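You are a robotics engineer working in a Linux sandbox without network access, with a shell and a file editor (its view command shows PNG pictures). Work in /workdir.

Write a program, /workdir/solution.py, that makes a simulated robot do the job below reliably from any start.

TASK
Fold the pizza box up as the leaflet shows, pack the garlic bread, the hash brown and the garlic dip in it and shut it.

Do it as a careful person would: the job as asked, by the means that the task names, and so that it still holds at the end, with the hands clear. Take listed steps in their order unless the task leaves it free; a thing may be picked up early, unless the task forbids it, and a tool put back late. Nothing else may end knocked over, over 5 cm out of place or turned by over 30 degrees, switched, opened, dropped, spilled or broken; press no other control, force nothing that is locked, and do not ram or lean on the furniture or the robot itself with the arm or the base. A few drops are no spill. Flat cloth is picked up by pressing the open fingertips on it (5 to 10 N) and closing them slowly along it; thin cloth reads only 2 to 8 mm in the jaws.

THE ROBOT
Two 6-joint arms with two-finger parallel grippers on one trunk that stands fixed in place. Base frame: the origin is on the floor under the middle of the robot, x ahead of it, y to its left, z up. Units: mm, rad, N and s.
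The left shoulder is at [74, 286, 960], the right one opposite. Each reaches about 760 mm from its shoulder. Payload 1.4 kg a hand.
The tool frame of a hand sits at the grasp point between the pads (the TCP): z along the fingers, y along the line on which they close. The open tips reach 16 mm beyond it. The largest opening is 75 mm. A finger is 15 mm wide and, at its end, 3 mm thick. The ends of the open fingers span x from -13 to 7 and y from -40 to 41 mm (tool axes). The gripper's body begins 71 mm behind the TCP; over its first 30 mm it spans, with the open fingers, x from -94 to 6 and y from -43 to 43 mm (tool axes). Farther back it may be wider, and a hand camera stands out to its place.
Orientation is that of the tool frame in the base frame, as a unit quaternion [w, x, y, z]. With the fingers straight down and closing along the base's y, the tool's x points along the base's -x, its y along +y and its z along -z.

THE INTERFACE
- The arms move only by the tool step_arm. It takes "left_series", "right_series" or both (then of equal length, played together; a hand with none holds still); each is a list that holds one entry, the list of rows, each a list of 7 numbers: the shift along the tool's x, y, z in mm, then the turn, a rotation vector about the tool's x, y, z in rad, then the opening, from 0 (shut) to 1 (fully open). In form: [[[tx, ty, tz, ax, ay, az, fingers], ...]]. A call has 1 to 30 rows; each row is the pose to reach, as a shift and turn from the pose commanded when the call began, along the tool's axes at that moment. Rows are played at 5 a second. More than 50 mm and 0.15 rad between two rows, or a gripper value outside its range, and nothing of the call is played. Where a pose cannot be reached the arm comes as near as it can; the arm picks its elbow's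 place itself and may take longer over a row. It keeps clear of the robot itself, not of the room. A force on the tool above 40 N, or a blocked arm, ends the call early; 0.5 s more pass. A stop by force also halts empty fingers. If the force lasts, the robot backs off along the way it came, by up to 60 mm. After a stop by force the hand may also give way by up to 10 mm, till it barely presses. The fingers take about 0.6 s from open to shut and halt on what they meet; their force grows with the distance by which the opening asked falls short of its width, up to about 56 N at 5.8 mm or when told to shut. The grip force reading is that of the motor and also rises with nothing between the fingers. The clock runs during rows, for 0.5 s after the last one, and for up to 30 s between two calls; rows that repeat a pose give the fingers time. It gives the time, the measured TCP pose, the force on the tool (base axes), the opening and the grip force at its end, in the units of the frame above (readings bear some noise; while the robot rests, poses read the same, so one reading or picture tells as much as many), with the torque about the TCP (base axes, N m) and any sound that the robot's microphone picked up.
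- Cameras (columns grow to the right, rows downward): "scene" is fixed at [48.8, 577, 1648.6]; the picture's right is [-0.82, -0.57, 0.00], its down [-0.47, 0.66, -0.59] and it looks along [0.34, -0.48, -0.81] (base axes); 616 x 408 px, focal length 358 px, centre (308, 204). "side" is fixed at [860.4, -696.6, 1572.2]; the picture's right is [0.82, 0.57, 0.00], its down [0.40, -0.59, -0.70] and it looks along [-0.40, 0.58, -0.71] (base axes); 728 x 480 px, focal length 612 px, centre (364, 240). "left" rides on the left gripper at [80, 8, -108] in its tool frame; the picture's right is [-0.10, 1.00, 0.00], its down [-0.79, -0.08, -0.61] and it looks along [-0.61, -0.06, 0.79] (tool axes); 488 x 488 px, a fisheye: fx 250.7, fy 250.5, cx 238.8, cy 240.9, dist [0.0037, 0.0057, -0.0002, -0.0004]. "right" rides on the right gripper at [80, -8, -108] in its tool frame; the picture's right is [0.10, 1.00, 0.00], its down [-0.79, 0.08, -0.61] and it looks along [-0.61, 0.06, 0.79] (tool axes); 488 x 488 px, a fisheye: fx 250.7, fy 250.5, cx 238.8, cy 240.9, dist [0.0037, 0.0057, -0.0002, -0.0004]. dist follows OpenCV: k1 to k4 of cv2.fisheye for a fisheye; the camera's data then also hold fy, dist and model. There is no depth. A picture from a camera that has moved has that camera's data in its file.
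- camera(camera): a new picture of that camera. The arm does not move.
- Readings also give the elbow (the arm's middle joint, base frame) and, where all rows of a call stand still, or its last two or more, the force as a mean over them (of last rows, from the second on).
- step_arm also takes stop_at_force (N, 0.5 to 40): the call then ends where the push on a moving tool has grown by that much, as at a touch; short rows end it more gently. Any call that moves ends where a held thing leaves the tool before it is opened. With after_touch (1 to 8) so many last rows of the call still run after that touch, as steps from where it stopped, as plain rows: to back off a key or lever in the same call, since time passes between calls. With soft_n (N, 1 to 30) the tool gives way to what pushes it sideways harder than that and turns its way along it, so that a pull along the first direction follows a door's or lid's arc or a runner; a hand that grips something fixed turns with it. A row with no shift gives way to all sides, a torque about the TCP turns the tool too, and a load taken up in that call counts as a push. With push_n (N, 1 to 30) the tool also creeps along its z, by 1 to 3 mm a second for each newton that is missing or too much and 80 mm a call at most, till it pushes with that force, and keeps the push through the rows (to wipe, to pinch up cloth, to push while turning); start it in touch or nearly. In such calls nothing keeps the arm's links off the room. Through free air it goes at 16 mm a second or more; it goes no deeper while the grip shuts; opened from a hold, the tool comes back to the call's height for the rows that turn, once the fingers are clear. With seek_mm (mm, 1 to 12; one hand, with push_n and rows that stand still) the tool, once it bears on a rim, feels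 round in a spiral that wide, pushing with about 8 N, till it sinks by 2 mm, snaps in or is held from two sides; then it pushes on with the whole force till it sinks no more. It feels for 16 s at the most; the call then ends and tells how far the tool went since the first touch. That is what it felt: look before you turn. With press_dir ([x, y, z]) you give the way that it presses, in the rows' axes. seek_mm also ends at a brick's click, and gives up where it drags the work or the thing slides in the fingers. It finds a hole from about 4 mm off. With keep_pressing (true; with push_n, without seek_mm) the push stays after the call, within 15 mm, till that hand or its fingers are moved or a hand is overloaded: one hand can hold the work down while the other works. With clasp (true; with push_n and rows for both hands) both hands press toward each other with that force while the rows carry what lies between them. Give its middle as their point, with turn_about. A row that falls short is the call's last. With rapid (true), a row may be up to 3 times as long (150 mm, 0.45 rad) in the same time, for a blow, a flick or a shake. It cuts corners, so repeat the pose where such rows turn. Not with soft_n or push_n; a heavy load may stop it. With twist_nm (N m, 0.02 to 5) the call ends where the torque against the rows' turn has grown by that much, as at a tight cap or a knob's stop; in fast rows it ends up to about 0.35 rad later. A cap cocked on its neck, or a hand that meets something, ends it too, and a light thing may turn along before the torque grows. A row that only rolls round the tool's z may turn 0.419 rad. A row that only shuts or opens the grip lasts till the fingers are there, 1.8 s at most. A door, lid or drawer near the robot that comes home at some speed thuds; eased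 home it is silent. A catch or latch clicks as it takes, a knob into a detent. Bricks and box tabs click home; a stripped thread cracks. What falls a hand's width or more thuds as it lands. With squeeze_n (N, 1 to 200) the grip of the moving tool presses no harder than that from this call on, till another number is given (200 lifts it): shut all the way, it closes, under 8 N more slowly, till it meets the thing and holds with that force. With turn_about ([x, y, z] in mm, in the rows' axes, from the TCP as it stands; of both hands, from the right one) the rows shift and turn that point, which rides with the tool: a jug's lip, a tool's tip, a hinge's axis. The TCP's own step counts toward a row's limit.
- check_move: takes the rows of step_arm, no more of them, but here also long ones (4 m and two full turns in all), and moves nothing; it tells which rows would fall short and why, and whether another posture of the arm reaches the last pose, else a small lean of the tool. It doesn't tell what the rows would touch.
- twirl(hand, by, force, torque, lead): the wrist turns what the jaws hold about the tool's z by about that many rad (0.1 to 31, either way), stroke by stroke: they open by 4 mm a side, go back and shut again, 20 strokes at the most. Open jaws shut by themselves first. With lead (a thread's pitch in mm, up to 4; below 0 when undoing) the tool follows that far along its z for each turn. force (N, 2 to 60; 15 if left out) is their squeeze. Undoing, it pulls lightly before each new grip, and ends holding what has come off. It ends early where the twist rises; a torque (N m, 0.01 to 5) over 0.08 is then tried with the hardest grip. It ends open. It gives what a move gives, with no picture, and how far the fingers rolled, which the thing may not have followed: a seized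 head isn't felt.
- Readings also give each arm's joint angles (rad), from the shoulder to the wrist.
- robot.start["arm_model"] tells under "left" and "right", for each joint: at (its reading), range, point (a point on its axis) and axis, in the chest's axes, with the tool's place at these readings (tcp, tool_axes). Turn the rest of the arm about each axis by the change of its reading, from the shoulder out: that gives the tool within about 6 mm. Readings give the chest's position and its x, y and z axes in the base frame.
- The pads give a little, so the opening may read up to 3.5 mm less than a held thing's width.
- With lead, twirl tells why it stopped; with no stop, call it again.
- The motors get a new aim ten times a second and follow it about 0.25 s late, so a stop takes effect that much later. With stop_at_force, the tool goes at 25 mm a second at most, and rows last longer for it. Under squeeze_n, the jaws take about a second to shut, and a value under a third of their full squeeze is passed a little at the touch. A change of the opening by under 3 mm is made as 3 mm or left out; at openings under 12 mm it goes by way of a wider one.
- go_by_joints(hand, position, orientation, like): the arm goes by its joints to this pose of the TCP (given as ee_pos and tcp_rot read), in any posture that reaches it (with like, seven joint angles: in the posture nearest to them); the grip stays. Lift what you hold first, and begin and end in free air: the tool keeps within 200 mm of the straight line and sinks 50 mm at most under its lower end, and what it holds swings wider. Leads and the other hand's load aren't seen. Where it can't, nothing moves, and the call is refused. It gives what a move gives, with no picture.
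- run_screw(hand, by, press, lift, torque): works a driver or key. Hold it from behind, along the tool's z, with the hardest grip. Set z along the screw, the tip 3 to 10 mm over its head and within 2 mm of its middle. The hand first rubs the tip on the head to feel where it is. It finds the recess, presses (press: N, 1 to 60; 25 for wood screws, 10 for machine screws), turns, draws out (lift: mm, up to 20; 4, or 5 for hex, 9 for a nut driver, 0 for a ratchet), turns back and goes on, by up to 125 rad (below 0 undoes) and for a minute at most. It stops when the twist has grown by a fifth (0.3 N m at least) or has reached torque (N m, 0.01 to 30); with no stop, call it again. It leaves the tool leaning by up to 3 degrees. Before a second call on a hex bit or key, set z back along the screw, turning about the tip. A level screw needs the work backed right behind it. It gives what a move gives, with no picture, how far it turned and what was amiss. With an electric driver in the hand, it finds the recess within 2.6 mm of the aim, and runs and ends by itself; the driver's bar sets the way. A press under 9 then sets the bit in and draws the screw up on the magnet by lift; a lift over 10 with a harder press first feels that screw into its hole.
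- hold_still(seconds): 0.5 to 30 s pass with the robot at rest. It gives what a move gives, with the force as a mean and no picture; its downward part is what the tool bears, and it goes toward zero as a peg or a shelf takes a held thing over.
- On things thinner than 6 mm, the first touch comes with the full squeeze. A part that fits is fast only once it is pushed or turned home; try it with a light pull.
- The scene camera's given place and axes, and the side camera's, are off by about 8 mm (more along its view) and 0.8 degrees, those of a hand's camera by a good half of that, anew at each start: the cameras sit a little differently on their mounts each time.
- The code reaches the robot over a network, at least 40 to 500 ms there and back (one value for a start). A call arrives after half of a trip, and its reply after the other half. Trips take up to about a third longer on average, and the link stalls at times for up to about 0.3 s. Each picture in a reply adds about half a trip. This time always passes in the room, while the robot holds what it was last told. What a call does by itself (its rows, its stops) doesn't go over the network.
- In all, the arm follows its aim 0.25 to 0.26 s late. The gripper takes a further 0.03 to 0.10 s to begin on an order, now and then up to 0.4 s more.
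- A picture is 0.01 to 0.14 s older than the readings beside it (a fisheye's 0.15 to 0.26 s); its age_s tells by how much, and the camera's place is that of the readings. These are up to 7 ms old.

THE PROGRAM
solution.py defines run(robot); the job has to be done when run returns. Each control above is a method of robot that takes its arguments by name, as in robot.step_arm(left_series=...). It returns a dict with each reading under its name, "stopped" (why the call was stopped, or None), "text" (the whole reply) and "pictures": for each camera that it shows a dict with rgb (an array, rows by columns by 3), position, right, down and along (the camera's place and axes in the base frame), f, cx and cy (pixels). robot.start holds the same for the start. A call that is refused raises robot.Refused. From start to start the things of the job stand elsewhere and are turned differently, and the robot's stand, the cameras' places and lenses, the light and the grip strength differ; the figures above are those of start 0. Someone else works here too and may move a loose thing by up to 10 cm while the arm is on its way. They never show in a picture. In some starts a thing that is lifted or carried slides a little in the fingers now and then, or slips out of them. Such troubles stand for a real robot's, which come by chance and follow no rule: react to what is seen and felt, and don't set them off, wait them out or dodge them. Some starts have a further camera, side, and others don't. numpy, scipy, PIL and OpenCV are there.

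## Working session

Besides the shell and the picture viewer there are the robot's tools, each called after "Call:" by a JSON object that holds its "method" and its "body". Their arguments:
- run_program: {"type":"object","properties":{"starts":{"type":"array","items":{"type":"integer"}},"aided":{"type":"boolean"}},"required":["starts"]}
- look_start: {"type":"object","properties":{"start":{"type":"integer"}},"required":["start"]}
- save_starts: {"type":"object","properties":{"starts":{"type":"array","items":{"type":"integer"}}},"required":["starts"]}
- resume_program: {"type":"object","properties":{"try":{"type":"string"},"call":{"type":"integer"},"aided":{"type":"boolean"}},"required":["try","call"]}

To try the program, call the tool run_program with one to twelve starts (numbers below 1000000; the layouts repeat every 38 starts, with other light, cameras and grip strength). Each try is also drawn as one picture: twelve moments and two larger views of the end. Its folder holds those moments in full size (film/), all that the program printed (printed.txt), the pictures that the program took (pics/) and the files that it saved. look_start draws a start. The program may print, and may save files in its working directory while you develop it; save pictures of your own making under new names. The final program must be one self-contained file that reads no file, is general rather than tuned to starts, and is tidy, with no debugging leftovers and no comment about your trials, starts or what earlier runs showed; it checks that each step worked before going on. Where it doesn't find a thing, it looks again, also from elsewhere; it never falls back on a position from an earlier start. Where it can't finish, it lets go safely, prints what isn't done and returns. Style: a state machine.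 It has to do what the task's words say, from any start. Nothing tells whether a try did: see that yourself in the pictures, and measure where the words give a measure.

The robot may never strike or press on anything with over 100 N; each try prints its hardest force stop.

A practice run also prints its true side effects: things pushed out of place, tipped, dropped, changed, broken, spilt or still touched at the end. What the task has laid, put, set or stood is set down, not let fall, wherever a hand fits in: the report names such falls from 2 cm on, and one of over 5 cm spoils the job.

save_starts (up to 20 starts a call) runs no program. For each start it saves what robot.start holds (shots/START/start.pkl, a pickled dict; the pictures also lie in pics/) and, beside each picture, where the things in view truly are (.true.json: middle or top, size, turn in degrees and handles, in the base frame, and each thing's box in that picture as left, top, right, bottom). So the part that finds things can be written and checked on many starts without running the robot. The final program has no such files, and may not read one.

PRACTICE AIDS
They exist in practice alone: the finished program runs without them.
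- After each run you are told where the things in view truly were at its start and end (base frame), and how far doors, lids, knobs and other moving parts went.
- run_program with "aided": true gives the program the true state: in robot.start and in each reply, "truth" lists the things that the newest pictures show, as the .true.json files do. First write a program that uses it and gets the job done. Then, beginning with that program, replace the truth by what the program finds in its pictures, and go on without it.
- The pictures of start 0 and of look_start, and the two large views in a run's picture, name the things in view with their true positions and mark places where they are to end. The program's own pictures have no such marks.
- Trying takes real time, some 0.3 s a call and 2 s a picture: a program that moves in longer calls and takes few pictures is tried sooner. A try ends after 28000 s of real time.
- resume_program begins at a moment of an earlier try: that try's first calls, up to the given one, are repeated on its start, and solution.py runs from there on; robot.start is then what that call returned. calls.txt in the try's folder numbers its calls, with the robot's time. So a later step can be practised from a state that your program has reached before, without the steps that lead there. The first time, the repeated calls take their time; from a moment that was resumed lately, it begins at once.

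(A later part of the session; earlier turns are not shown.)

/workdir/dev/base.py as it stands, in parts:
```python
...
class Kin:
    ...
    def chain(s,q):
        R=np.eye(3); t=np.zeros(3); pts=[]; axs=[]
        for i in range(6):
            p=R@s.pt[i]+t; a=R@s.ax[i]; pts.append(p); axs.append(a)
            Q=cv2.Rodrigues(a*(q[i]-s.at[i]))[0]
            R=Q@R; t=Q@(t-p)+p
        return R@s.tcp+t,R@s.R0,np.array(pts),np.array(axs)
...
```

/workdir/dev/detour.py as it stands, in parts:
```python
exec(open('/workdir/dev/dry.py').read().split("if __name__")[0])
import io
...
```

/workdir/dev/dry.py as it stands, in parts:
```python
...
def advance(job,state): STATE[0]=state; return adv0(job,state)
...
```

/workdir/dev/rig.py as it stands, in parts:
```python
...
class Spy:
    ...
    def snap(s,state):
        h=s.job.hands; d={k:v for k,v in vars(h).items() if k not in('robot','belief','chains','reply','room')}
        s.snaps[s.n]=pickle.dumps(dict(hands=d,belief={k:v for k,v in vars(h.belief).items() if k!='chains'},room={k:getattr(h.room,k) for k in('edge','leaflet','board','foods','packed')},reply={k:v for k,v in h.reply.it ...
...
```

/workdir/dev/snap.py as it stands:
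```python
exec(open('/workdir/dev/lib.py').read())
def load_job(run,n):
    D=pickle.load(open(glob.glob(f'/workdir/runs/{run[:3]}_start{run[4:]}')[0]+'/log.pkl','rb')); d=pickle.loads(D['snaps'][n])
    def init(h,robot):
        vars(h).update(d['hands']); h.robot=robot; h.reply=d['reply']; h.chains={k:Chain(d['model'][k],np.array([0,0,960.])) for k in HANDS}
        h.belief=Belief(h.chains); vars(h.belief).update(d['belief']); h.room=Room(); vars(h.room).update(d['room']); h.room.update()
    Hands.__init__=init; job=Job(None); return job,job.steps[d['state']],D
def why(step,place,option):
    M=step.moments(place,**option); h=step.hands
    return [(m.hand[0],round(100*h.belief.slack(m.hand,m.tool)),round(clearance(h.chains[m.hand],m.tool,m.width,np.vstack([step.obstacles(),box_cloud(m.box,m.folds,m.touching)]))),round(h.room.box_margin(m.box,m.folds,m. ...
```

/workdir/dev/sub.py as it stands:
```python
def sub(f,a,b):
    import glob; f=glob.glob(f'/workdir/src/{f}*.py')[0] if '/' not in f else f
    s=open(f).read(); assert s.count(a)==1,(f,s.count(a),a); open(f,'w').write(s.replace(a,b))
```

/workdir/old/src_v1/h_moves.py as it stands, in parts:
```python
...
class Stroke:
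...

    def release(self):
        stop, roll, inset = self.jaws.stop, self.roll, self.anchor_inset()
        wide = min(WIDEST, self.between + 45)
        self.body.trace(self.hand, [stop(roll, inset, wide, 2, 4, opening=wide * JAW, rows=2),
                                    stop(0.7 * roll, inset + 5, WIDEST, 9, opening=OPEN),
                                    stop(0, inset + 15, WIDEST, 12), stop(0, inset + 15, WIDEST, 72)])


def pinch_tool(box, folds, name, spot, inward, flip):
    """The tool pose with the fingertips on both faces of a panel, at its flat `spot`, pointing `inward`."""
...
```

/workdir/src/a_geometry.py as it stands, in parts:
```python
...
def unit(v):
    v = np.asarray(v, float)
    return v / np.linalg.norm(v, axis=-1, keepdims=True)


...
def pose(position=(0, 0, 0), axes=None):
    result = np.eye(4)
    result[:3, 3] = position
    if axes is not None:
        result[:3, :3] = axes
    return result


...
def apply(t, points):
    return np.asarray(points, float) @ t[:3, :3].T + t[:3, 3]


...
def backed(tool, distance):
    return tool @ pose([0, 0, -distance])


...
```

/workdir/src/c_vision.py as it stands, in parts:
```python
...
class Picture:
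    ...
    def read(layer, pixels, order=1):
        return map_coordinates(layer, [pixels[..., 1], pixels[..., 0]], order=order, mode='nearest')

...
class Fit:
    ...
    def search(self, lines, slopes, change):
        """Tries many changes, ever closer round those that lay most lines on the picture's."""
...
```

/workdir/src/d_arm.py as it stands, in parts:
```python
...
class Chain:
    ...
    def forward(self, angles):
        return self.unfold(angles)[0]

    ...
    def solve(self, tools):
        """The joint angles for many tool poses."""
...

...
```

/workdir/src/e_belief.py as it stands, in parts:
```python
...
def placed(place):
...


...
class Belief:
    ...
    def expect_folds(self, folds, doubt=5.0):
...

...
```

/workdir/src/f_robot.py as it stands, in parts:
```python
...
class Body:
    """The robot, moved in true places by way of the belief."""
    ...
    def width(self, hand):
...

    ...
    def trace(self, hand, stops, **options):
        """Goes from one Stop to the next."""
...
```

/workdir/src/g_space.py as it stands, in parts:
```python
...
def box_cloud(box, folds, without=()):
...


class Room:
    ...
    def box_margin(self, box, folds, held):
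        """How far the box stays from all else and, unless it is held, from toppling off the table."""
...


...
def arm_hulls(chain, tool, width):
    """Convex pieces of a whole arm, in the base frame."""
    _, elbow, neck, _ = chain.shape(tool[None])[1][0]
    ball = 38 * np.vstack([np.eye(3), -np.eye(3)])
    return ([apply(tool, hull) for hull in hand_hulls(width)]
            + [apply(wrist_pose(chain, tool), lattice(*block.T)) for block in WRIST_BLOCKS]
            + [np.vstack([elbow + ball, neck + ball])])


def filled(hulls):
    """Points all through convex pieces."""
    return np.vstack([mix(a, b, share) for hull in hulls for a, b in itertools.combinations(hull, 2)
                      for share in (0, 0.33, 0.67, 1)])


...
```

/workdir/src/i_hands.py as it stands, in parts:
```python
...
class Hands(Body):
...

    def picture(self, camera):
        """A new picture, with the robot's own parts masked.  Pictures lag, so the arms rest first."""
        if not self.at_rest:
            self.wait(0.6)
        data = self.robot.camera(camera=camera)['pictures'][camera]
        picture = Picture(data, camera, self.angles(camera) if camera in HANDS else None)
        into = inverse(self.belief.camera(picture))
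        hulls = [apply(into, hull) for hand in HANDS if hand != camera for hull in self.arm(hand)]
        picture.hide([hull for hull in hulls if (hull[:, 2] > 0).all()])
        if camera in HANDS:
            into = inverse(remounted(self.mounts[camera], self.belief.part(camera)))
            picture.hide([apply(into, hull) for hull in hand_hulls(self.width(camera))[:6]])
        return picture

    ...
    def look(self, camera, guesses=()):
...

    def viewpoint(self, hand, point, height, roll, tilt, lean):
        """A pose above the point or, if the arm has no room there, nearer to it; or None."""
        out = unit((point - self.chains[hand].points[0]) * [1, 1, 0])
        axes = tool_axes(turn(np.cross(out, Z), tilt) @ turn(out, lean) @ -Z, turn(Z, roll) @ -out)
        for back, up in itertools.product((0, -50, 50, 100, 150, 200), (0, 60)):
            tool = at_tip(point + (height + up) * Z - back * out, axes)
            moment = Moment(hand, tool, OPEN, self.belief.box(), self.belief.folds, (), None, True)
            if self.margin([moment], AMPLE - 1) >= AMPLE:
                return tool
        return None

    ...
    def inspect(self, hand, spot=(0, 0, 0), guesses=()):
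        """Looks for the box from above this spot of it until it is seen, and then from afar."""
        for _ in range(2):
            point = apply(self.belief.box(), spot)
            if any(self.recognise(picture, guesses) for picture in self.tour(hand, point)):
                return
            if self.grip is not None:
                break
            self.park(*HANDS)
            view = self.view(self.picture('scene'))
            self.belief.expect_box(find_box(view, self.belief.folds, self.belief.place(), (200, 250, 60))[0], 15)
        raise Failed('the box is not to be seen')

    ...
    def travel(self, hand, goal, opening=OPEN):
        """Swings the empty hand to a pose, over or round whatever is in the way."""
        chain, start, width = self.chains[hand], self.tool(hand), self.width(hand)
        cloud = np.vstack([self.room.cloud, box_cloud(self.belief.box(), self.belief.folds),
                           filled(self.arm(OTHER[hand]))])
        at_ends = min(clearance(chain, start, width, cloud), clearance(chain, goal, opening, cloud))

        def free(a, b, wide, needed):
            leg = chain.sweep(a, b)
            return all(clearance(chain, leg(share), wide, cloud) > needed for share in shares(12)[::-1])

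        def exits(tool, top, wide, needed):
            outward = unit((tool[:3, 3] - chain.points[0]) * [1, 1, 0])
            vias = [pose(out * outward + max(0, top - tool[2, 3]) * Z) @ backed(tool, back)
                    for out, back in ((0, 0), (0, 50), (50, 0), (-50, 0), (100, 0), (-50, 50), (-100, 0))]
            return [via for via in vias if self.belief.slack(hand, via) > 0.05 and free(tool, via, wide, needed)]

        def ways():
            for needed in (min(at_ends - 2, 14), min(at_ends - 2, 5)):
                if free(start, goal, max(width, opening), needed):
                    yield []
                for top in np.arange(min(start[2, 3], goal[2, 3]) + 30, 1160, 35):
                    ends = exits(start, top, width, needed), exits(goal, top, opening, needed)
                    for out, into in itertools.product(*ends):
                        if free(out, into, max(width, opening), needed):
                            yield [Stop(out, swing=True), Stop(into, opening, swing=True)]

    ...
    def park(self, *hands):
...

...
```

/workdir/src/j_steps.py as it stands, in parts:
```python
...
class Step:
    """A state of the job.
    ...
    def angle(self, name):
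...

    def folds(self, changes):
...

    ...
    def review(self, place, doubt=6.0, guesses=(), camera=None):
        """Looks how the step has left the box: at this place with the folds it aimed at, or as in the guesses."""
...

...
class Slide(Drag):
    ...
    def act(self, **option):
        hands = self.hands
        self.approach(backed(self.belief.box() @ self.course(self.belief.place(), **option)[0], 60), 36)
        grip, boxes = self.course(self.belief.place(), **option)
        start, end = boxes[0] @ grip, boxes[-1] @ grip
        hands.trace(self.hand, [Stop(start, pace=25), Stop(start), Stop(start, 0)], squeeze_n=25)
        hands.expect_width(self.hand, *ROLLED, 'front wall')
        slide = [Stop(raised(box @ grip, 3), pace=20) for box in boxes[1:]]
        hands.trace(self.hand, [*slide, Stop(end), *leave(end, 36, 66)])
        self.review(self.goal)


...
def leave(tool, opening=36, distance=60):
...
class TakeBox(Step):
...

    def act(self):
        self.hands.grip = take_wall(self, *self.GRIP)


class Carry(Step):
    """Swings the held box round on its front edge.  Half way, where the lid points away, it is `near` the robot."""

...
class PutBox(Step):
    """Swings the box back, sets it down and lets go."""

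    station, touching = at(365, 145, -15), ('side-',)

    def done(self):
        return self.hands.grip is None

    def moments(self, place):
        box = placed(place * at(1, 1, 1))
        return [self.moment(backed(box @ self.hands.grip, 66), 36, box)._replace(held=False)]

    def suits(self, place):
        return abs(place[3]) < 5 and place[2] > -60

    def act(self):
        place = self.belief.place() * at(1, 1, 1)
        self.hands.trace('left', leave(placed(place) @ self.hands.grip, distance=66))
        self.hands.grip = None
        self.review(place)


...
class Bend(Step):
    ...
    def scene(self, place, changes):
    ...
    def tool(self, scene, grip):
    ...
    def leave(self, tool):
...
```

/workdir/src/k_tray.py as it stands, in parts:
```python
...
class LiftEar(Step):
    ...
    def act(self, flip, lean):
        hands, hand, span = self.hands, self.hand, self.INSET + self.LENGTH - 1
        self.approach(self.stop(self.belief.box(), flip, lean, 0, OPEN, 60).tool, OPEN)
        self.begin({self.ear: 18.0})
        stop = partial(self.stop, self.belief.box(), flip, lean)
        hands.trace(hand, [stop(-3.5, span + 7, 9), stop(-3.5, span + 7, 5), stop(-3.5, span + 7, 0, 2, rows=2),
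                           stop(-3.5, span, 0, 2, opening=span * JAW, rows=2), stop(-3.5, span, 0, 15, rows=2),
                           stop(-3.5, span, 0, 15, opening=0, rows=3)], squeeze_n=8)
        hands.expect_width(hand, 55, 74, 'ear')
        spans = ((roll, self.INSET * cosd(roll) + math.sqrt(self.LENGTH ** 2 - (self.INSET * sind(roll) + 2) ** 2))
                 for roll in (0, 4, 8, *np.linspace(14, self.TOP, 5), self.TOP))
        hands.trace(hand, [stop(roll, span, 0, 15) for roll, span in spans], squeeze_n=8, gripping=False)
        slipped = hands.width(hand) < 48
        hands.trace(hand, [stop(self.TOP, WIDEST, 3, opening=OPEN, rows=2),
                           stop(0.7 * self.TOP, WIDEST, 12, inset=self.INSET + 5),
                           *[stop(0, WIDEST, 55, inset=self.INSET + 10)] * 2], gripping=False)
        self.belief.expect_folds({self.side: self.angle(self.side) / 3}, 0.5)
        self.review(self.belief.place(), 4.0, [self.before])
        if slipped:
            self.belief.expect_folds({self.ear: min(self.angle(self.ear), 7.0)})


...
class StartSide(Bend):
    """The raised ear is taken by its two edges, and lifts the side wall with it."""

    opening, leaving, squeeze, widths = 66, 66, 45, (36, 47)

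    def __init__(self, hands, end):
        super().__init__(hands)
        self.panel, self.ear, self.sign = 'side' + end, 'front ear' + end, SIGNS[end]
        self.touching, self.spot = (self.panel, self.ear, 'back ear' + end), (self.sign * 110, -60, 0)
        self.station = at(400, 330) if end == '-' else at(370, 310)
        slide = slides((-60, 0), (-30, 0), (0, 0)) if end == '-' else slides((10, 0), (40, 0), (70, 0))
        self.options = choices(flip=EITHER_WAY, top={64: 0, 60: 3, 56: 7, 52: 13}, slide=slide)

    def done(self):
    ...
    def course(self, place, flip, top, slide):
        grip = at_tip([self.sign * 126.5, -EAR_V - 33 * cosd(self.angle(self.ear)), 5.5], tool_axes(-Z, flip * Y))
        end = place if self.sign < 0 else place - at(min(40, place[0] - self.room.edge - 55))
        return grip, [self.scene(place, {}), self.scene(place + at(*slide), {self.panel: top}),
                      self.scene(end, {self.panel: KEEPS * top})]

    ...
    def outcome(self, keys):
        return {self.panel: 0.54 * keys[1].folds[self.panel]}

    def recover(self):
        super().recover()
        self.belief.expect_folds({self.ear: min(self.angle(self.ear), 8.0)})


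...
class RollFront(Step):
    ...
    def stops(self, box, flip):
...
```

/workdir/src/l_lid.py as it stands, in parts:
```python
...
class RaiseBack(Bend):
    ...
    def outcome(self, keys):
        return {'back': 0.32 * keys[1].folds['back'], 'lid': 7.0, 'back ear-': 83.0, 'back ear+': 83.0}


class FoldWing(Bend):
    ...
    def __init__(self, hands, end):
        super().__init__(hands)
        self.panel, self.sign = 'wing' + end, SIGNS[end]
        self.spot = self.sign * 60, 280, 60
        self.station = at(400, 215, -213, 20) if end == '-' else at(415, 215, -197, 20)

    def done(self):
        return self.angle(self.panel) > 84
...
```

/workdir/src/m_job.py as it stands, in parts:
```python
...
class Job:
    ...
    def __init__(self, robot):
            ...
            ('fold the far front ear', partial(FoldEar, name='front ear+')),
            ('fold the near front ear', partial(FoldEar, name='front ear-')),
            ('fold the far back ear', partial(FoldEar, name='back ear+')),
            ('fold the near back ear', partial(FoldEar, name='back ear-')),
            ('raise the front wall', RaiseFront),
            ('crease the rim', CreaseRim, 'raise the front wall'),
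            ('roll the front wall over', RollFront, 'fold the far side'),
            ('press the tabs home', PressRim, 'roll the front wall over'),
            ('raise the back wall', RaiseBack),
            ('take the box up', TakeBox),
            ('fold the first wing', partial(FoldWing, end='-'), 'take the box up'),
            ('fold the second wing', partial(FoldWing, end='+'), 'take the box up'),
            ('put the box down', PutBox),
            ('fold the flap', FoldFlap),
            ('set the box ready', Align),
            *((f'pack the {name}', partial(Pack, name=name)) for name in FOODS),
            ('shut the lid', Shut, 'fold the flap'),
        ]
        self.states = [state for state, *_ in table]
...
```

```bash
cd /workdir && cp -r src old/src_074 && cat dev/sub.py && cat dev/dry.py && python3 - <<'E'
exec(open('dev/sub.py').read())
sub('i_','''            outward = unit((tool[:3, 3] - chain.points[0]) * [1, 1, 0])
            vias = [pose(out * outward + max(0, top - tool[2, 3]) * Z) @ backed(tool, back)
                    for out, back in ((0, 0), (0, 50), (50, 0), (-50, 0), (100, 0), (-50, 50), (-100, 0))]
''','''            outward, rise = unit((tool[:3, 3] - chain.points[0]) * [1, 1, 0]), max(0, top - tool[2, 3])
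            vias = [pose(out * outward + rise * Z) @ backed(tool, back)
                    for out, back in ((0, 0), (0, 50), (50, 0), (-50, 0), (100, 0), (-50, 50), (-100, 0))]
            vias += [chain.forward(chain.solve([tool])[0] - rise / 300 * np.array([0, *joints, 0, 0]))
                     for joints in ((1, 0, 0), (1.5, -1, 0), (0.5, 0, 1))]        # by leaning the arm back
''')
sub('i_','''30, 1160, 35)''','''30, 1230, 35)''')
sub('i_','''        cloud = np.vstack([self.room.cloud, box_cloud(self.belief.box(), self.belief.folds),
                           filled(self.arm(OTHER[hand]))])
''','''        cloud = np.vstack([self.surroundings(hand), box_cloud(self.belief.box(), self.belief.folds)])
''')
sub('i_','''    def picture(self, camera):
''','''    def surroundings(self, hand):
        return np.vstack([self.room.cloud, filled(self.arm(OTHER[hand]))])

    def picture(self, camera):
''')
sub('i_','''        out = unit((point - self.chains[hand].points[0]) * [1, 1, 0])
        axes''','''        out, cloud = unit((point - self.chains[hand].points[0]) * [1, 1, 0]), self.surroundings(hand)
        axes''')
sub('i_','''AMPLE - 1) >= AMPLE:''','''AMPLE - 1, cloud) >= AMPLE:''')
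sub('g_','''    ball = 38 * np.vstack([np.eye(3), -np.eye(3)])
''','''    ball = 48 * np.vstack([np.eye(3), -np.eye(3)])
''')
sub('g_','''    return np.vstack([mix(a, b, share) for hull in hulls for a, b in itertools.combinations(hull, 2)
                      for share in (0, 0.33, 0.67, 1)])''','''    return np.vstack([np.linspace(a, b, 2 + int(np.linalg.norm(b - a) / 30))
                      for hull in hulls for a, b in itertools.combinations(hull, 2)])''')
sub('k_','''        return grip, [self.scene(place, {}), self.scene(place + at(*slide), {self.panel: top}),
                      self.scene(end, {self.panel: KEEPS * top})]''','''        return grip, [self.scene(place, {}), self.scene(place, {self.panel: self.SLIDING}),
                      self.scene(place + at(*slide), {self.panel: top}), self.scene(end, {self.panel: KEEPS * top})]''')
sub('k_','''    opening, leaving, squeeze, widths = 66, 66, 45, (36, 47)
''','''    opening, leaving, squeeze, widths = 66, 66, 45, (36, 47)
    SLIDING = 26        # a steeper hand would dig in, rather than slide the box ahead of it
''')
sub('k_','''        return {self.panel: 0.54 * keys[1].folds[self.panel]}

    def recover(self):
        super().recover()
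        self.belief.expect_folds({self.ear: min(self.angle(self.ear), 8.0)})
''','''        return {self.panel: 0.54 * keys[-2].folds[self.panel]}

    def recover(self):
        missed = self.hands.width(self.hand) < self.widths[0]
        super().recover()
        if missed:
            self.belief.expect_folds({self.ear: min(self.angle(self.ear), 8.0)})
''')
sub('k_','''        self.review(self.belief.place(), 4.0, [self.before])
        if slipped:
''','''        self.review(self.belief.place(), 4.0, [self.before, {self.ear: 48.0}])
        if slipped and self.angle(self.ear) < 36:
''')
sub('j_','''    station, touching = at(365, 145, -15), ('side-',)

    def done(self):
        return self.hands.grip is None
''','''    station, touching, spot = at(365, 145, -15), ('side-',), (0, 280, 60)

    def done(self):
        return self.hands.grip is None
''')
sub('m_','''        hands = self.hands
        with contextlib.suppress(Failed, self.robot.Refused):
            if hands.grip is not None:
                self.steps['put the box down'].act()
        for hand in HANDS[::-1]:
            with contextlib.suppress(Failed, self.robot.Refused):
                hands.park(hand)
''','''        hands = self.hands
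        for move in partial(hands.park, 'right'), self.steps['put the box down'].release, partial(hands.park, 'left'):
            with contextlib.suppress(Failed, self.robot.Refused):
                move()
''')
sub('j_','''    def act(self):
        place = self.belief.place() * at(1, 1, 1)
        self.hands.trace('left', leave(placed(place) @ self.hands.grip, distance=66))
        self.hands.grip = None
        self.review(place)
''','''    def release(self):
        if not self.done():
            self.hands.trace('left', leave(placed(self.belief.place() * at(1, 1, 1)) @ self.hands.grip, distance=66))
            self.hands.grip = None

    def act(self):
        self.release()
        self.review(self.belief.place() * at(1, 1, 1))
''')
E
cat > /tmp/t.py <<'E'
exec(open('/workdir/dev/snap.py').read())
import time
job,step,D=load_job('074_412',262); h=job.hands
Body.trace=lambda b,hand,stops,**k: print('  ',[(s.tool[:3,3].round(),b.chains[hand].solve([s.tool])[0].round(2).tolist()) for s in stops[:-1]])
t=time.time(); h.park('right'); print(time.time()-t)
for v in VIEWS:
    for spot in ((0,0,0),(0,280,60)):
        p=h.viewpoint('right',apply(h.belief.box(),spot),*v); print(spot,None if p is None else p[:3,3])
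E
python3 /tmp/t.py
```

```text
def sub(f,a,b):
    import glob; f=glob.glob(f'/workdir/src/{f}*.py')[0] if '/' not in f else f
    s=open(f).read(); assert s.count(a)==1,(f,s.count(a),a); open(f,'w').write(s.replace(a,b))
"""dry run: a robot that just follows its rows.  dry.py [-v] layouts"""
import os; os.environ['OMP_NUM_THREADS']=os.environ['OPENBLAS_NUM_THREADS']='1'
exec(open('/workdir/dev/lib.py').read())
LAY=pickle.load(open('/workdir/dev/layouts.pkl','rb')); RM=pickle.load(open('/workdir/dev/room.pkl','rb'))
EDGE={i:e for e,l in {310:(3,4,6,11,14,18,26,27,28,36),260:(0,5,9,10,12,13,19,21,25,31,33,37),210:(2,7,15,16,17,20,30,32,34,35),160:(1,8,22,23,24,29)}.items() for i in l}
class Fake:
    class Refused(Exception): pass
    def __init__(s,n):
        s.start=pickle.load(open(f'/workdir/shots/{n}/start.pkl','rb')); s.r=dict(s.start); s.ch={h:Chain(s.start['arm_model'][h],np.array(s.start['chest position'])) for h in HANDS}; s.worst=9
    def step_arm(s,**kw):
        for h in HANDS:
            if h+'_series' in kw:
                rows=np.array(kw[h+'_series'][0]); json.dumps(kw); T0=read_pose(s.r,h); Ts=[T0]+[T0@pose(r[:3],rotation(r[3:6])) for r in rows]
                assert len(rows)<=30 and all(gap(a,b)[0]<=50 and gap(a,b)[1]<=.15 for a,b in zip(Ts,Ts[1:])),'row too long'
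                k=s.ch[h].slack(s.ch[h].solve(np.array(Ts)))
                if k<-0.01: OUT.append('LIMIT %s %s %.2f'%(STATE[0],h,k)+str(np.minimum(s.ch[h].solve(np.array(Ts))-s.ch[h].limits[:,0],s.ch[h].limits[:,1]-s.ch[h].solve(np.array(Ts))).min(0).round(2).tolist()))
                T=Ts[-1]; q=Rotation.from_matrix(T[:3,:3]).as_quat(); a=s.ch[h].solve([T])[0]
                s.r.update({h+'_ee_pos':T[:3,3],h+'_tcp_rot':[q[3],*q[:3]],h+'_gripper_width':max(54 if 'ear' in STATE[0] and 'lift' in STATE[0] else 2.2,rows[-1,6]*75),h+'_joint angles':np.insert(a,2,0),'t':s.r['t']+.2*len(rows)+.8,'text':'click'})
        return dict(s.r)
    def hold_still(s,seconds): s.r['t']+=seconds; return dict(s.r)
def survey(step):
    r=step.room; L=LAY[N]; t=L['pizza box']; step.belief.expect_box(at(*t['centre'][:2],t['yaw'])); r.edge=EDGE[N]; r.leaflet=placed(at(*RM[N]['leaf']))
    r.foods={k:pose([*L[k]['centre'][:2],750],turn(Z,L[k]['yaw'])) for k in FOODS}; spots=np.array([w[:2,3] for w in r.foods.values()]); row=np.linalg.svd(spots-spots.mean(0))[2][0]
    r.board=placed(at(*spots.mean(0),math.degrees(math.atan2(row[1],row[0])))); r.update(); step.finished=True; step.hands.park(*HANDS)
Survey.run=survey; Hands.look=lambda *a:True; Hands.picture=lambda *a:None; Hands.recognise=lambda *a:True; Body.expect_width=lambda *a:None
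def spy_(step,near): step.room.note_food(step.name,near,step.belief.box())
Pack.spy=spy_; choose0=Step.choose; DEPTH=[0]; STATE=['']
def why(step,place,option):
    M=step.moments(place,**option); h=step.hands
    return [(m.hand[0],round(100*h.belief.slack(m.hand,m.tool)),round(clearance(h.chains[m.hand],m.tool,m.width,np.vstack([step.obstacles(),box_cloud(m.box,m.folds,m.touching)]))),round(h.room.box_margin(m.box,m.folds,m.held)),*([round(m.bears[0]-h.room.edge-6)] if m.bears is not None else [])) for m in M]
def choose(step,moving=None):
    DEPTH[0]+=1; t=time.time()
    try: c=choose0(step,moving)
    finally: DEPTH[0]-=1
    if not DEPTH[0]:
        if c is None:
            p=step.station if step.station is not None else step.belief.place(); o=max(step.options,key=lambda o:step.hands.margin(step.moments(p,**o[1]),-99,step.obstacles()))[1]
            OUT.append(f'NONE {STATE[0]} {type(step).__name__} {p[:4]} {o} {why(step,p,o)}'); raise KeyboardInterrupt
        m=step.hands.margin(step.moments(step.belief.place() if c[1] is None else c[1],**c[0]),-99,step.obstacles()); cost=[a for a,o in step.options if o is c[0]][0]
        if V: OUT.append(' '.join(map(str,('\n ',STATE[0],'|',type(step).__name__,*c[0].values(),'' if c[1] is None else 'GO %s'%c[1][:4],'m%.0f'%m,'%.1fs'%(time.time()-t)))))
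        elif c[1] is None and (m<5 or cost>=5): OUT.append('%s:m%.0f/c%.0f'%(STATE[0].replace(' the','')+('(%s)'%type(step).__name__ if isinstance(step,(Drag,Carry)) else ''),m,cost))
        MOVES[0]+=c[1] is not None
    return c
Step.choose=choose; adv0=Job.advance
def advance(job,state): STATE[0]=state; return adv0(job,state)
Job.advance=advance
if __name__=='__main__':
    V='-v' in sys.argv
    for N in [int(a) for a in sys.argv[1:] if a!='-v']:
        OUT=[]; MOVES=[0]; fake=Fake(N); t0=time.time(); job=Job(fake); job.withdraw=lambda:None
        import io; buf=io.StringIO()
        with contextlib.redirect_stdout(buf), contextlib.suppress(KeyboardInterrupt): job.run()
        print(N,'e%d'%EDGE[N],'t%.0f moves %d cpu %.0f'%(fake.r['t'],MOVES[0],time.time()-t0),*OUT,buf.getvalue().replace('The box is folded, packed and shut.','OK').strip(),flush=True)
   [(array([ 200.,  -60., 1088.]), [1.02, -0.11, 1.5, 1.33, 1.52, -0.03]), (array([ 245., -398., 1019.]), [-0.4, -0.17, 1.81, 1.4, 1.57, -0.4]), (array([ 250., -400., 1000.]), [-0.4, -0.07, 1.81, 1.4, 1.57, -0.4])]
0.2836427688598633
(0, 0, 0) None
(0, 280, 60) None
(0, 0, 0) None
(0, 280, 60) None
(0, 0, 0) None
(0, 280, 60) [ 272.6  -96.  1058.1]
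(0, 0, 0) None
(0, 280, 60) [ 306.6  -67.2 1096. ]
```

```bash
cd /workdir && nproc && python3 - <<'E'
exec(open('dev/sub.py').read())
sub('i_','''            if self.grip is not None:
                break
''','''            if self.grip is not None:        # the jaws tell where it is
                self.look('scene', guesses)
                return
''')
sub('/workdir/dev/dry.py','''def advance(job,state): STATE[0]=state; return adv0(job,state)
''','''def advance(job,state): STATE[0]=state; return adv0(job,state)
RNG=np.random.default_rng(0); NOISY='-n' in sys.argv; rev0=Step.review
def review(step,place,*a,**k):
    if NOISY:
        held=step.hands.grip is not None
        place=place+at(*(RNG.normal(size=3)*([2,2,1] if held else [4,4,2] if isinstance(step,Drag) else [7,7,2.5])))
        if isinstance(step,RaiseBack): step.after=dict(step.after,back=RNG.uniform(22,30),lid=RNG.uniform(5,17))
        if isinstance(step,StartSide): step.after={step.panel:RNG.uniform(24,42)}
    return rev0(step,place,*a,**k)
Step.review=review
''')
sub('/workdir/dev/dry.py','''for N in [int(a) for a in sys.argv[1:] if a!='-v']:
''','''for S in [int(a) for a in sys.argv[1:] if a[0]!='-']:
        N=S%38; RNG=np.random.default_rng(S)
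''')
sub('/workdir/dev/dry.py',"print(N,'e%d'","print(S,N,'e%d'")
E
(seq 0 37 | xargs -P $(nproc) -n 1 python3 dev/dry.py -n > /tmp/dry1.txt 2>&1 &) ; sleep 500; sort -n /tmp/dry1.txt | cut -c1-330
```

```text
2
                                                                                                                                                                                    ~~~~~^^^^^^^^^^^^^^^^^^^^^^^^^^^^^^^^^^^^^^^^^
                                                                                                                                                                                    ~~~~~^^^^^^^^^^^^^^^^^^^^^^^^^^^^^^^^^^^^^^^^^
                                                                                                                                                                                    ~~~~~^^^^^^^^^^^^^^^^^^^^^^^^^^^^^^^^^^^^^^^^^
                                                                                                                                                                                    ~~~~~^^^^^^^^^^^^^^^^^^^^^^^^^^^^^^^^^^^^^^^^^
                                                                                                                                                                                    ~~~~~^^^^^^^^^^^^^^^^^^^^^^^^^^^^^^^^^^^^^^^^^
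                                                                                                                                                                                    ~~~~~^^^^^^^^^^^^^^^^^^^^^^^^^^^^^^^^^^^^^^^^^
                                                                                                                                                                                    ~~~~~^^^^^^^^^^^^^^^^^^^^^^^^^^^^^^^^^^^^^^^^^
                                                                                                                                                                                    ~~~~~^^^^^^^^^^^^^^^^^^^^^^^^^^^^^^^^^^^^^^^^^
                                                                                                                                                                                    ~~~~~^^^^^^^^^^^^^^^^^^^^^^^^^^^^^^^^^^^^^^^^^
                                                                                  ~~~~~~~^^
                                                                                  ~~~~~~~^^
                                                                                  ~~~~~~~^^
                                                                                  ~~~~~~~^^
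                                                                                  ~~~~~~~^^
                                                                                  ~~~~~~~^^
                                                                                  ~~~~~~~^^
                                                                                  ~~~~~~~^^
                                                                                  ~~~~~~~^^
                                                                    ~~~^^^^^^^^^^
                                                                    ~~~^^^^^^^^^^
                                                                    ~~~^^^^^^^^^^
                                                                    ~~~^^^^^^^^^^
                                                                    ~~~^^^^^^^^^^
                                                                    ~~~^^^^^^^^^^
                                                                    ~~~^^^^^^^^^^
                                                                    ~~~^^^^^^^^^^
                                                                    ~~~^^^^^^^^^^
                                                   ~~~~^^^^^^^^^^^
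                                                   ~~~~^^^^^^^^^^^
                                                   ~~~~^^^^^^^^^^^
                                                   ~~~~^^^^^^^^^^^
                                                   ~~~~^^^^^^^^^^^
                                                   ~~~~^^^^^^^^^^^
                                                   ~~~~^^^^^^^^^^^
                                                   ~~~~^^^^^^^^^^^
                                                   ~~~~^^^^^^^^^^^
    OUT.append(f'NONE {STATE[0]} {type(step).__name__} {p[:4]} {o} {why(step,p,o)}'); raise KeyboardInterrupt
    OUT.append(f'NONE {STATE[0]} {type(step).__name__} {p[:4]} {o} {why(step,p,o)}'); raise KeyboardInterrupt
    OUT.append(f'NONE {STATE[0]} {type(step).__name__} {p[:4]} {o} {why(step,p,o)}'); raise KeyboardInterrupt
    OUT.append(f'NONE {STATE[0]} {type(step).__name__} {p[:4]} {o} {why(step,p,o)}'); raise KeyboardInterrupt
    OUT.append(f'NONE {STATE[0]} {type(step).__name__} {p[:4]} {o} {why(step,p,o)}'); raise KeyboardInterrupt
    OUT.append(f'NONE {STATE[0]} {type(step).__name__} {p[:4]} {o} {why(step,p,o)}'); raise KeyboardInterrupt
    OUT.append(f'NONE {STATE[0]} {type(step).__name__} {p[:4]} {o} {why(step,p,o)}'); raise KeyboardInterrupt
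    OUT.append(f'NONE {STATE[0]} {type(step).__name__} {p[:4]} {o} {why(step,p,o)}'); raise KeyboardInterrupt
    OUT.append(f'NONE {STATE[0]} {type(step).__name__} {p[:4]} {o} {why(step,p,o)}'); raise KeyboardInterrupt
    choice = self.choose(moving)
    choice = self.choose(moving)
    choice = self.choose(moving)
    choice = self.choose(moving)
    choice = self.choose(moving)
    choice = self.choose(moving)
    choice = self.choose(moving)
    choice = self.choose(moving)
    choice = self.choose(moving)
    def advance(job,state): STATE[0]=state; return adv0(job,state)
    def advance(job,state): STATE[0]=state; return adv0(job,state)
    def advance(job,state): STATE[0]=state; return adv0(job,state)
    def advance(job,state): STATE[0]=state; return adv0(job,state)
    def advance(job,state): STATE[0]=state; return adv0(job,state)
    def advance(job,state): STATE[0]=state; return adv0(job,state)
    def advance(job,state): STATE[0]=state; return adv0(job,state)
    def advance(job,state): STATE[0]=state; return adv0(job,state)
    def advance(job,state): STATE[0]=state; return adv0(job,state)
    option = self.prepare()
    option = self.prepare()
    option = self.prepare()
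    option = self.prepare()
    option = self.prepare()
    option = self.prepare()
    option = self.prepare()
    option = self.prepare()
    option = self.prepare()
    return [(m.hand[0],round(100*h.belief.slack(m.hand,m.tool)),round(clearance(h.chains[m.hand],m.tool,m.width,np.vstack([step.obstacles(),box_cloud(m.box,m.folds,m.touching)]))),round(h.room.box_margin(m.box,m.folds,m.held)),*([round(m.bears[0]-h.room.edge-6)] if m.bears is not None else [])) for m in M]
    return [(m.hand[0],round(100*h.belief.slack(m.hand,m.tool)),round(clearance(h.chains[m.hand],m.tool,m.width,np.vstack([step.obstacles(),box_cloud(m.box,m.folds,m.touching)]))),round(h.room.box_margin(m.box,m.folds,m.held)),*([round(m.bears[0]-h.room.edge-6)] if m.bears is not None else [])) for m in M]
    return [(m.hand[0],round(100*h.belief.slack(m.hand,m.tool)),round(clearance(h.chains[m.hand],m.tool,m.width,np.vstack([step.obstacles(),box_cloud(m.box,m.folds,m.touching)]))),round(h.room.box_margin(m.box,m.folds,m.held)),*([round(m.bears[0]-h.room.edge-6)] if m.bears is not None else [])) for m in M]
    return [(m.hand[0],round(100*h.belief.slack(m.hand,m.tool)),round(clearance(h.chains[m.hand],m.tool,m.width,np.vstack([step.obstacles(),box_cloud(m.box,m.folds,m.touching)]))),round(h.room.box_margin(m.box,m.folds,m.held)),*([round(m.bears[0]-h.room.edge-6)] if m.bears is not None else [])) for m in M]
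    return [(m.hand[0],round(100*h.belief.slack(m.hand,m.tool)),round(clearance(h.chains[m.hand],m.tool,m.width,np.vstack([step.obstacles(),box_cloud(m.box,m.folds,m.touching)]))),round(h.room.box_margin(m.box,m.folds,m.held)),*([round(m.bears[0]-h.room.edge-6)] if m.bears is not None else [])) for m in M]
    return [(m.hand[0],round(100*h.belief.slack(m.hand,m.tool)),round(clearance(h.chains[m.hand],m.tool,m.width,np.vstack([step.obstacles(),box_cloud(m.box,m.folds,m.touching)]))),round(h.room.box_margin(m.box,m.folds,m.held)),*([round(m.bears[0]-h.room.edge-6)] if m.bears is not None else [])) for m in M]
    return [(m.hand[0],round(100*h.belief.slack(m.hand,m.tool)),round(clearance(h.chains[m.hand],m.tool,m.width,np.vstack([step.obstacles(),box_cloud(m.box,m.folds,m.touching)]))),round(h.room.box_margin(m.box,m.folds,m.held)),*([round(m.bears[0]-h.room.edge-6)] if m.bears is not None else [])) for m in M]
    return [(m.hand[0],round(100*h.belief.slack(m.hand,m.tool)),round(clearance(h.chains[m.hand],m.tool,m.width,np.vstack([step.obstacles(),box_cloud(m.box,m.folds,m.touching)]))),round(h.room.box_margin(m.box,m.folds,m.held)),*([round(m.bears[0]-h.room.edge-6)] if m.bears is not None else [])) for m in M]
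    return [(m.hand[0],round(100*h.belief.slack(m.hand,m.tool)),round(clearance(h.chains[m.hand],m.tool,m.width,np.vstack([step.obstacles(),box_cloud(m.box,m.folds,m.touching)]))),round(h.room.box_margin(m.box,m.folds,m.held)),*([round(m.bears[0]-h.room.edge-6)] if m.bears is not None else [])) for m in M]
    state = self.advance(state)
    state = self.advance(state)
    state = self.advance(state)
    state = self.advance(state)
    state = self.advance(state)
    state = self.advance(state)
    state = self.advance(state)
    state = self.advance(state)
    state = self.advance(state)
    step.run()
    step.run()
    step.run()
    step.run()
    step.run()
    step.run()
    step.run()
    step.run()
    step.run()
    super().run()
    super().run()
    super().run()
    super().run()
    super().run()
    super().run()
    super().run()
    super().run()
    super().run()
    with contextlib.redirect_stdout(buf), contextlib.suppress(KeyboardInterrupt): job.run()
    with contextlib.redirect_stdout(buf), contextlib.suppress(KeyboardInterrupt): job.run()
    with contextlib.redirect_stdout(buf), contextlib.suppress(KeyboardInterrupt): job.run()
    with contextlib.redirect_stdout(buf), contextlib.suppress(KeyboardInterrupt): job.run()
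    with contextlib.redirect_stdout(buf), contextlib.suppress(KeyboardInterrupt): job.run()
    with contextlib.redirect_stdout(buf), contextlib.suppress(KeyboardInterrupt): job.run()
    with contextlib.redirect_stdout(buf), contextlib.suppress(KeyboardInterrupt): job.run()
    with contextlib.redirect_stdout(buf), contextlib.suppress(KeyboardInterrupt): job.run()
    with contextlib.redirect_stdout(buf), contextlib.suppress(KeyboardInterrupt): job.run()
    ~~~~~~~~^^
    ~~~~~~~~^^
    ~~~~~~~~^^
    ~~~~~~~~^^
    ~~~~~~~~^^
    ~~~~~~~~^^
    ~~~~~~~~^^
    ~~~~~~~~^^
    ~~~~~~~~^^
    ~~~~~~~~~~~^^
    ~~~~~~~~~~~^^
    ~~~~~~~~~~~^^
    ~~~~~~~~~~~^^
    ~~~~~~~~~~~^^
    ~~~~~~~~~~~^^
    ~~~~~~~~~~~^^
    ~~~~~~~~~~~^^
    ~~~~~~~~~~~^^
  File "/workdir/dev/dry.py", line 30, in why
  File "/workdir/dev/dry.py", line 30, in why
  File "/workdir/dev/dry.py", line 30, in why
  File "/workdir/dev/dry.py", line 30, in why
  File "/workdir/dev/dry.py", line 30, in why
  File "/workdir/dev/dry.py", line 30, in why
  File "/workdir/dev/dry.py", line 30, in why
  File "/workdir/dev/dry.py", line 30, in why
  File "/workdir/dev/dry.py", line 30, in why
  File "/workdir/dev/dry.py", line 38, in choose
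  File "/workdir/dev/dry.py", line 38, in choose
  File "/workdir/dev/dry.py", line 38, in choose
  File "/workdir/dev/dry.py", line 38, in choose
  File "/workdir/dev/dry.py", line 38, in choose
  File "/workdir/dev/dry.py", line 38, in choose
  File "/workdir/dev/dry.py", line 38, in choose
  File "/workdir/dev/dry.py", line 38, in choose
  File "/workdir/dev/dry.py", line 38, in choose
  File "/workdir/dev/dry.py", line 45, in advance
  File "/workdir/dev/dry.py", line 45, in advance
  File "/workdir/dev/dry.py", line 45, in advance
  File "/workdir/dev/dry.py", line 45, in advance
  File "/workdir/dev/dry.py", line 45, in advance
  File "/workdir/dev/dry.py", line 45, in advance
  File "/workdir/dev/dry.py", line 45, in advance
  File "/workdir/dev/dry.py", line 45, in advance
  File "/workdir/dev/dry.py", line 45, in advance
  File "/workdir/dev/dry.py", line 62, in <module>
  File "/workdir/dev/dry.py", line 62, in <module>
  File "/workdir/dev/dry.py", line 62, in <module>
  File "/workdir/dev/dry.py", line 62, in <module>
  File "/workdir/dev/dry.py", line 62, in <module>
  File "/workdir/dev/dry.py", line 62, in <module>
  File "/workdir/dev/dry.py", line 62, in <module>
  File "/workdir/dev/dry.py", line 62, in <module>
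  File "/workdir/dev/dry.py", line 62, in <module>
  File "/workdir/src/j_steps.py", line 84, in prepare
  File "/workdir/src/j_steps.py", line 84, in prepare
  File "/workdir/src/j_steps.py", line 84, in prepare
  File "/workdir/src/j_steps.py", line 84, in prepare
  File "/workdir/src/j_steps.py", line 84, in prepare
  File "/workdir/src/j_steps.py", line 84, in prepare
  File "/workdir/src/j_steps.py", line 84, in prepare
  File "/workdir/src/j_steps.py", line 84, in prepare
  File "/workdir/src/j_steps.py", line 84, in prepare
  File "/workdir/src/j_steps.py", line 94, in run
  File "/workdir/src/j_steps.py", line 94, in run
  File "/workdir/src/j_steps.py", line 94, in run
  File "/workdir/src/j_steps.py", line 94, in run
  File "/workdir/src/j_steps.py", line 94, in run
  File "/workdir/src/j_steps.py", line 94, in run
  File "/workdir/src/j_steps.py", line 94, in run
  File "/workdir/src/j_steps.py", line 94, in run
  File "/workdir/src/j_steps.py", line 94, in run
  File "/workdir/src/l_lid.py", line 46, in run
  File "/workdir/src/l_lid.py", line 46, in run
  File "/workdir/src/l_lid.py", line 46, in run
  File "/workdir/src/l_lid.py", line 46, in run
  File "/workdir/src/l_lid.py", line 46, in run
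  File "/workdir/src/l_lid.py", line 46, in run
  File "/workdir/src/l_lid.py", line 46, in run
  File "/workdir/src/l_lid.py", line 46, in run
  File "/workdir/src/l_lid.py", line 46, in run
  File "/workdir/src/m_job.py", line 144, in advance
  File "/workdir/src/m_job.py", line 144, in advance
  File "/workdir/src/m_job.py", line 144, in advance
  File "/workdir/src/m_job.py", line 144, in advance
  File "/workdir/src/m_job.py", line 144, in advance
  File "/workdir/src/m_job.py", line 144, in advance
  File "/workdir/src/m_job.py", line 144, in advance
  File "/workdir/src/m_job.py", line 144, in advance
  File "/workdir/src/m_job.py", line 144, in advance
  File "/workdir/src/m_job.py", line 164, in run
  File "/workdir/src/m_job.py", line 164, in run
  File "/workdir/src/m_job.py", line 164, in run
  File "/workdir/src/m_job.py", line 164, in run
  File "/workdir/src/m_job.py", line 164, in run
  File "/workdir/src/m_job.py", line 164, in run
  File "/workdir/src/m_job.py", line 164, in run
  File "/workdir/src/m_job.py", line 164, in run
  File "/workdir/src/m_job.py", line 164, in run
0 0 e260 t541 moves 6 cpu 28 fold second wing:m2/c0 fold flap:m10/c5 OK
OverflowError: cannot convert float infinity to integer
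OverflowError: cannot convert float infinity to integer
OverflowError: cannot convert float infinity to integer
OverflowError: cannot convert float infinity to integer
OverflowError: cannot convert float infinity to integer
OverflowError: cannot convert float infinity to integer
OverflowError: cannot convert float infinity to integer
OverflowError: cannot convert float infinity to integer
OverflowError: cannot convert float infinity to integer
Traceback (most recent call last):
Traceback (most recent call last):
Traceback (most recent call last):
Traceback (most recent call last):
Traceback (most recent call last):
Traceback (most recent call last):
Traceback (most recent call last):
Traceback (most recent call last):
Traceback (most recent call last):
1 1 e160 t555 moves 7 cpu 46 lift far ear:m10/c6 fold far side:m4/c4 fold near side:m5/c1 raise front wall:m3/c0 OK
2 2 e210 t526 moves 5 cpu 19 OK
3 3 e310 t555 moves 7 cpu 23 fold far side:m9/c7 pack garlic bread:m10/c16 OK
5 5 e260 t526 moves 5 cpu 27 raise front wall:m2/c0 fold second wing:m4/c0 OK
6 6 e310 t566 moves 11 cpu 60 raise front wall:m3/c0 OK
7 7 e210 t541 moves 7 cpu 25 raise front wall:m5/c0 OK
8 8 e160 t537 moves 7 cpu 14 OK
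9 9 e260 t565 moves 9 cpu 59 crease rim:m3/c0 fold flap:m10/c5 OK
10 10 e260 t536 moves 6 cpu 21 fold far side:m9/c7 OK
11 11 e310 t579 moves 11 cpu 18 OK
14 14 e310 t580 moves 11 cpu 44 fold far side:m9/c7 OK
15 15 e210 t536 moves 7 cpu 14 lift near ear:m10/c6 OK
16 16 e210 t368 moves 5 cpu 18 fold far side:m9/c7 NONE fold the first wing FoldWing [ 400.  215. -213.   20.] {'top': 157, 'slant': 10} [('r', 37, 40, 4), ('r', 6, 40, 4), ('r', -9, 40, 4), ('r', 9, 40, 4), ('r', 26, 40, 4), ('r', 43, 40, 4), ('r', 25, 40, 4), ('r', 6, 40, 4), ('r', -14, 40, 4), ('r', -21, 40, 4), ('r', 0, 40, 
17 17 e210 t567 moves 9 cpu 48 fold far side:m9/c7 raise front wall:m3/c2 roll front wall over:m4/c3 OK
19 19 e260 t543 moves 7 cpu 12 raise front wall:m5/c0 OK
21 21 e260 t533 moves 5 cpu 12 OK
22 22 e160 t576 moves 11 cpu 72 lift near ear:m10/c9 start near side(Drag):m4/c0 start near side:m2/c0 lift far ear(Drag):m4/c0 start far side(Drag):m4/c0 fold far side:m8/c8 fold second wing:m5/c0 OK
23 23 e160 t537 moves 5 cpu 14 OK
24 24 e160 t558 moves 9 cpu 16 OK
25 25 e260 t526 moves 5 cpu 17 OK
26 26 e310 t575 moves 10 cpu 17 OK
27 27 e310 t577 moves 10 cpu 19 OK
29 29 e160 t576 moves 10 cpu 24 fold far side(Drag):m5/c0 fold flap:m10/c5 OK
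30 30 e210 t535 moves 6 cpu 14 OK
32 32 e210 t542 moves 8 cpu 15 OK
33 33 e260 t522 moves 6 cpu 12 OK
34 34 e210 t539 moves 7 cpu 12 OK
35 35 e210 t572 moves 10 cpu 22 crease rim:m5/c0 OK
```

```bash
cd /workdir; for f in runs/07[0-4]_start*/log.txt; do grep -A8 "== take the box up #1" $f | grep -m1 -- "->" | grep -oE "back=[0-9]+ lid=[0-9]+" | tr '\n' ';'; done; echo; grep -h "plan FoldWing.* at " runs/07[234]_start*/log.txt | awk '{print $6,$7,$8,$9,$11,$12}' | tr '\n' ';' | cut -c1-2500; grep -E "^[0-9]+ [0-9]+ e" /tmp/dry1.txt | awk '{print $1}' | sort -n | tr '\n' ' '
```

```text
back=28 lid=8;back=29 lid=7;back=27 lid=8;back=29 lid=9;back=27 lid=8;back=26 lid=13;back=29 lid=6;back=28 lid=8;back=24 lid=12;back=27 lid=8;back=28 lid=8;back=27 lid=8;back=27 lid=8;back=29 lid=7;back=28 lid=9;back=28 lid=8;back=26 lid=9;back=27 lid=8;back=30 lid=6;back=24 lid=10;back=26 lid=9;back=27 lid=8;back=27 lid=10;back=26 lid=10;back=25 lid=11;back=29 lid=8;back=28 lid=8;
[ 400. 215. -213. m10 ;[ 415. 215. -197. m10 ;[ 380. 215. -213. m10 ;[ 415. 215. -197. m10 ;[ 400. 185. -213. m10 ;[ 415. 215. -197. m10 ;[ 400. 215. -213. m10 ;[ 415. 215. -197. m10 ;[ 380. 155. -205. m8 ;[ 395. 245. -197. m10 ;[ 400. 215. -213. m10 ;[ 415. 215. -197. m10 ;[ 400. 185. -213. m10 ;[ 395. 215. -197. m10 ;[ 400. 155. -213. m10 ;[ 415. 215. -197. m10 ;[ 400. 185. -213. m10 ;[ 415. 215. -197. m10 ;[ 380. 185. -205. m10 ;[ 395. 245. -197. m10 ;[ 400. 215. -213. m10 ;[ 415. 215. -197. m10 ;[ 400. 215. -213. m10 ;[ 415. 215. -197. m10 ;[ 400. 185. -213. m10 ;[ 415. 215. -197. m10 ;[ 400. 125. -229. m9 ;[ 415. 215. -197. m10 ;[ 400. 215. -213. m9 ;[ 415. 215. -197. m10 ;[ 400. 185. -213. m10 ;[ 415. 215. -197. m10 ;[ 400. 215. -213. m10 ;[ 415. 215. -197. m10 ;[ 400. 215. -213. m10 ;[ 415. 215. -197. m10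 ;[ 400. 215. -213. m10 ;[ 415. 215. -197. m10 ;[ 400. 215. -213. m10 ;[ 415. 215. -197. m10 ;[ 380. 185. -213. m10 ;[ 415. 215. -197. m10 ;[ 400. 155. -221. m10 ;[ 395. 185. -197. m10 ;[ 400. 215. -213. m10 ;[ 415. 215. -197. m10 ;[ 380. 155. -221. m6 4s;[ 415. 155. -205. m10 ;[ 400. 215. -213. m10 ;[ 415. 215. -197. m10 ;
0 1 2 3 5 6 7 8 9 10 11 14 15 16 17 19 21 22 23 24 25 26 27 29 30 32 33 34 35 
```

```bash
cd /workdir && python3 - <<'E'
exec(open('dev/sub.py').read())
sub('l_','''        self.station = at(400, 215, -213, 20) if end == '-' else at(415, 215, -197, 20)

''','''
    @property
    def station(self):
        """Tilted so that the lid has the slope which the right hand can meet."""
        tilt = np.clip(55 - self.angle('back') - self.angle('lid'), 8, 25)
        return at(400, 215, -213, tilt) if self.sign < 0 else at(415, 215, -197, tilt)

''')
sub('/workdir/dev/dry.py','round(h.room.box_margin(m.box,m.folds,m.held))','round(min(99,h.room.box_margin(m.box,m.folds,m.held)))')
sub('/workdir/dev/snap.py','round(h.room.box_margin(m.box,m.folds,m.held))','round(min(99,h.room.box_margin(m.box,m.folds,m.held)))')
E
(echo 4 12 13 16 18 20 28 31 36 37 0 5 | xargs -P 2 -n 1 python3 dev/dry.py -n > /tmp/dry1.txt 2>&1); grep -vE '^\s' /tmp/dry1.txt | sort -n | cut -c1-300
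```

```text
0 0 e260 t540 moves 6 cpu 14 fold flap:m10/c5 OK
4 4 e310 t586 moves 11 cpu 19 fold near front ear:m5/c0 fold flap:m10/c5 OK
5 5 e260 t525 moves 5 cpu 14 raise front wall:m2/c0 OK
12 12 e260 t554 moves 6 cpu 14 fold flap:m10/c5 OK
13 13 e260 t549 moves 6 cpu 15 fold flap:m10/c5 OK
16 16 e210 t552 moves 8 cpu 25 fold far side:m9/c7 fold flap:m10/c5 OK
18 18 e310 t543 moves 7 cpu 15 OK
20 20 e210 t553 moves 8 cpu 19 fold far side:m9/c7 fold flap:m10/c5 OK
28 28 e310 t537 moves 8 cpu 75 fold far side:m9/c7 fold flap:m10/c5 OK
31 31 e260 t548 moves 7 cpu 16 fold flap:m10/c5 OK
36 36 e310 t551 moves 8 cpu 16 fold flap:m10/c5 OK
37 37 e260 t548 moves 6 cpu 15 fold flap:m10/c5 OK
```

```bash
cd /workdir && for f in runs/074_start{382,385,388,391,392,394,400,401,406,413}/log.txt; do python3 - $f <<'E'
import sys,re
out=[];st='';on=False
for l in open(sys.argv[1]):
    if l.startswith('=='): st=l[3:].split(' #')[0]; on=on or st.startswith('roll')
    m=re.search(r' top=(\d+) inner=(\d+)',l)
    if on and m and (l.startswith('   ->') or 'width' in l):
        v=m.group(1)+'/'+m.group(2)
        if not out or out[-1][1]!=v: out.append((st.split()[0]+('' if '->' in l else '('+l.split()[1]+')'),v))
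print(sys.argv[1][14:17],' '.join(a+':'+b for a,b in out))
E
done
```

```text
382 roll(rolled):83/98 roll:82/97 press:95/84 raise(floor):95/86 raise(floor):87/93 raise:87/92
385 roll(rolled):84/96 roll:84/95 press:95/84 raise(floor):95/86 raise(floor):85/96 raise:85/94
388 roll(rolled):82/99 roll:82/98 press:95/84 raise(floor):95/86 raise(floor):87/94 raise:87/92
391 roll(rolled):83/97 roll:83/96 press:95/84 raise(floor):95/86 raise(floor):85/96 raise:85/94
392 roll(rolled):81/99 roll:81/98 press:95/84 raise(floor):95/86 raise(floor):86/94 raise:86/93
394 roll(rolled):82/98 roll:82/97 press:95/84 raise(floor):95/86 raise(floor):86/94 raise:86/93
400 roll(rolled):82/98 roll:82/97 press:95/84 raise(floor):95/86 raise(floor):87/94 raise:87/92
401 roll(rolled):82/99 roll:81/98 press:95/84 raise(floor):94/86 raise(floor):83/98 raise:83/96 fold(front):83/97 fold(flap):82/97 shut:82/96
406 roll(rolled):84/97 roll:83/96 press:95/84 raise(floor):95/86 raise(floor):84/96 raise:84/95 shut:85/94
413 roll(rolled):83/98 roll:82/97 press:94/85 raise(floor):94/87 raise(floor):84/96 raise:84/95 fold(front):84/96 fold(flap):83/96
```

```bash
cd /workdir && python3 - <<'E'
exec(open('dev/sub.py').read())
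sub('l_','''        return {'back': 0.32 * keys[1].folds['back'], 'lid': 7.0, 'back ear-': 83.0, 'back ear+': 83.0}
''','''        return {'back': 0.32 * keys[1].folds['back'], 'lid': 8.0, 'back ear-': 83.0, 'back ear+': 83.0,
                'top': 82.0, 'inner': 97.0}        # the grip skews the rim
''')
sub('m_','''            ('raise the back wall', RaiseBack),
''','''            ('raise the back wall', RaiseBack),
            ('press the rim level', PressRim),
''')
E
python3 dev/dry.py -n 38 45 | cut -c1-300; dev/mk
```

```text
38 0 e260 t572 moves 7 cpu 19 fold far side:m9/c7 OK
45 7 e210 t556 moves 7 cpu 19 fold far side:m9/c7 raise front wall:m5/c0 fold flap:m10/c5 OK
```

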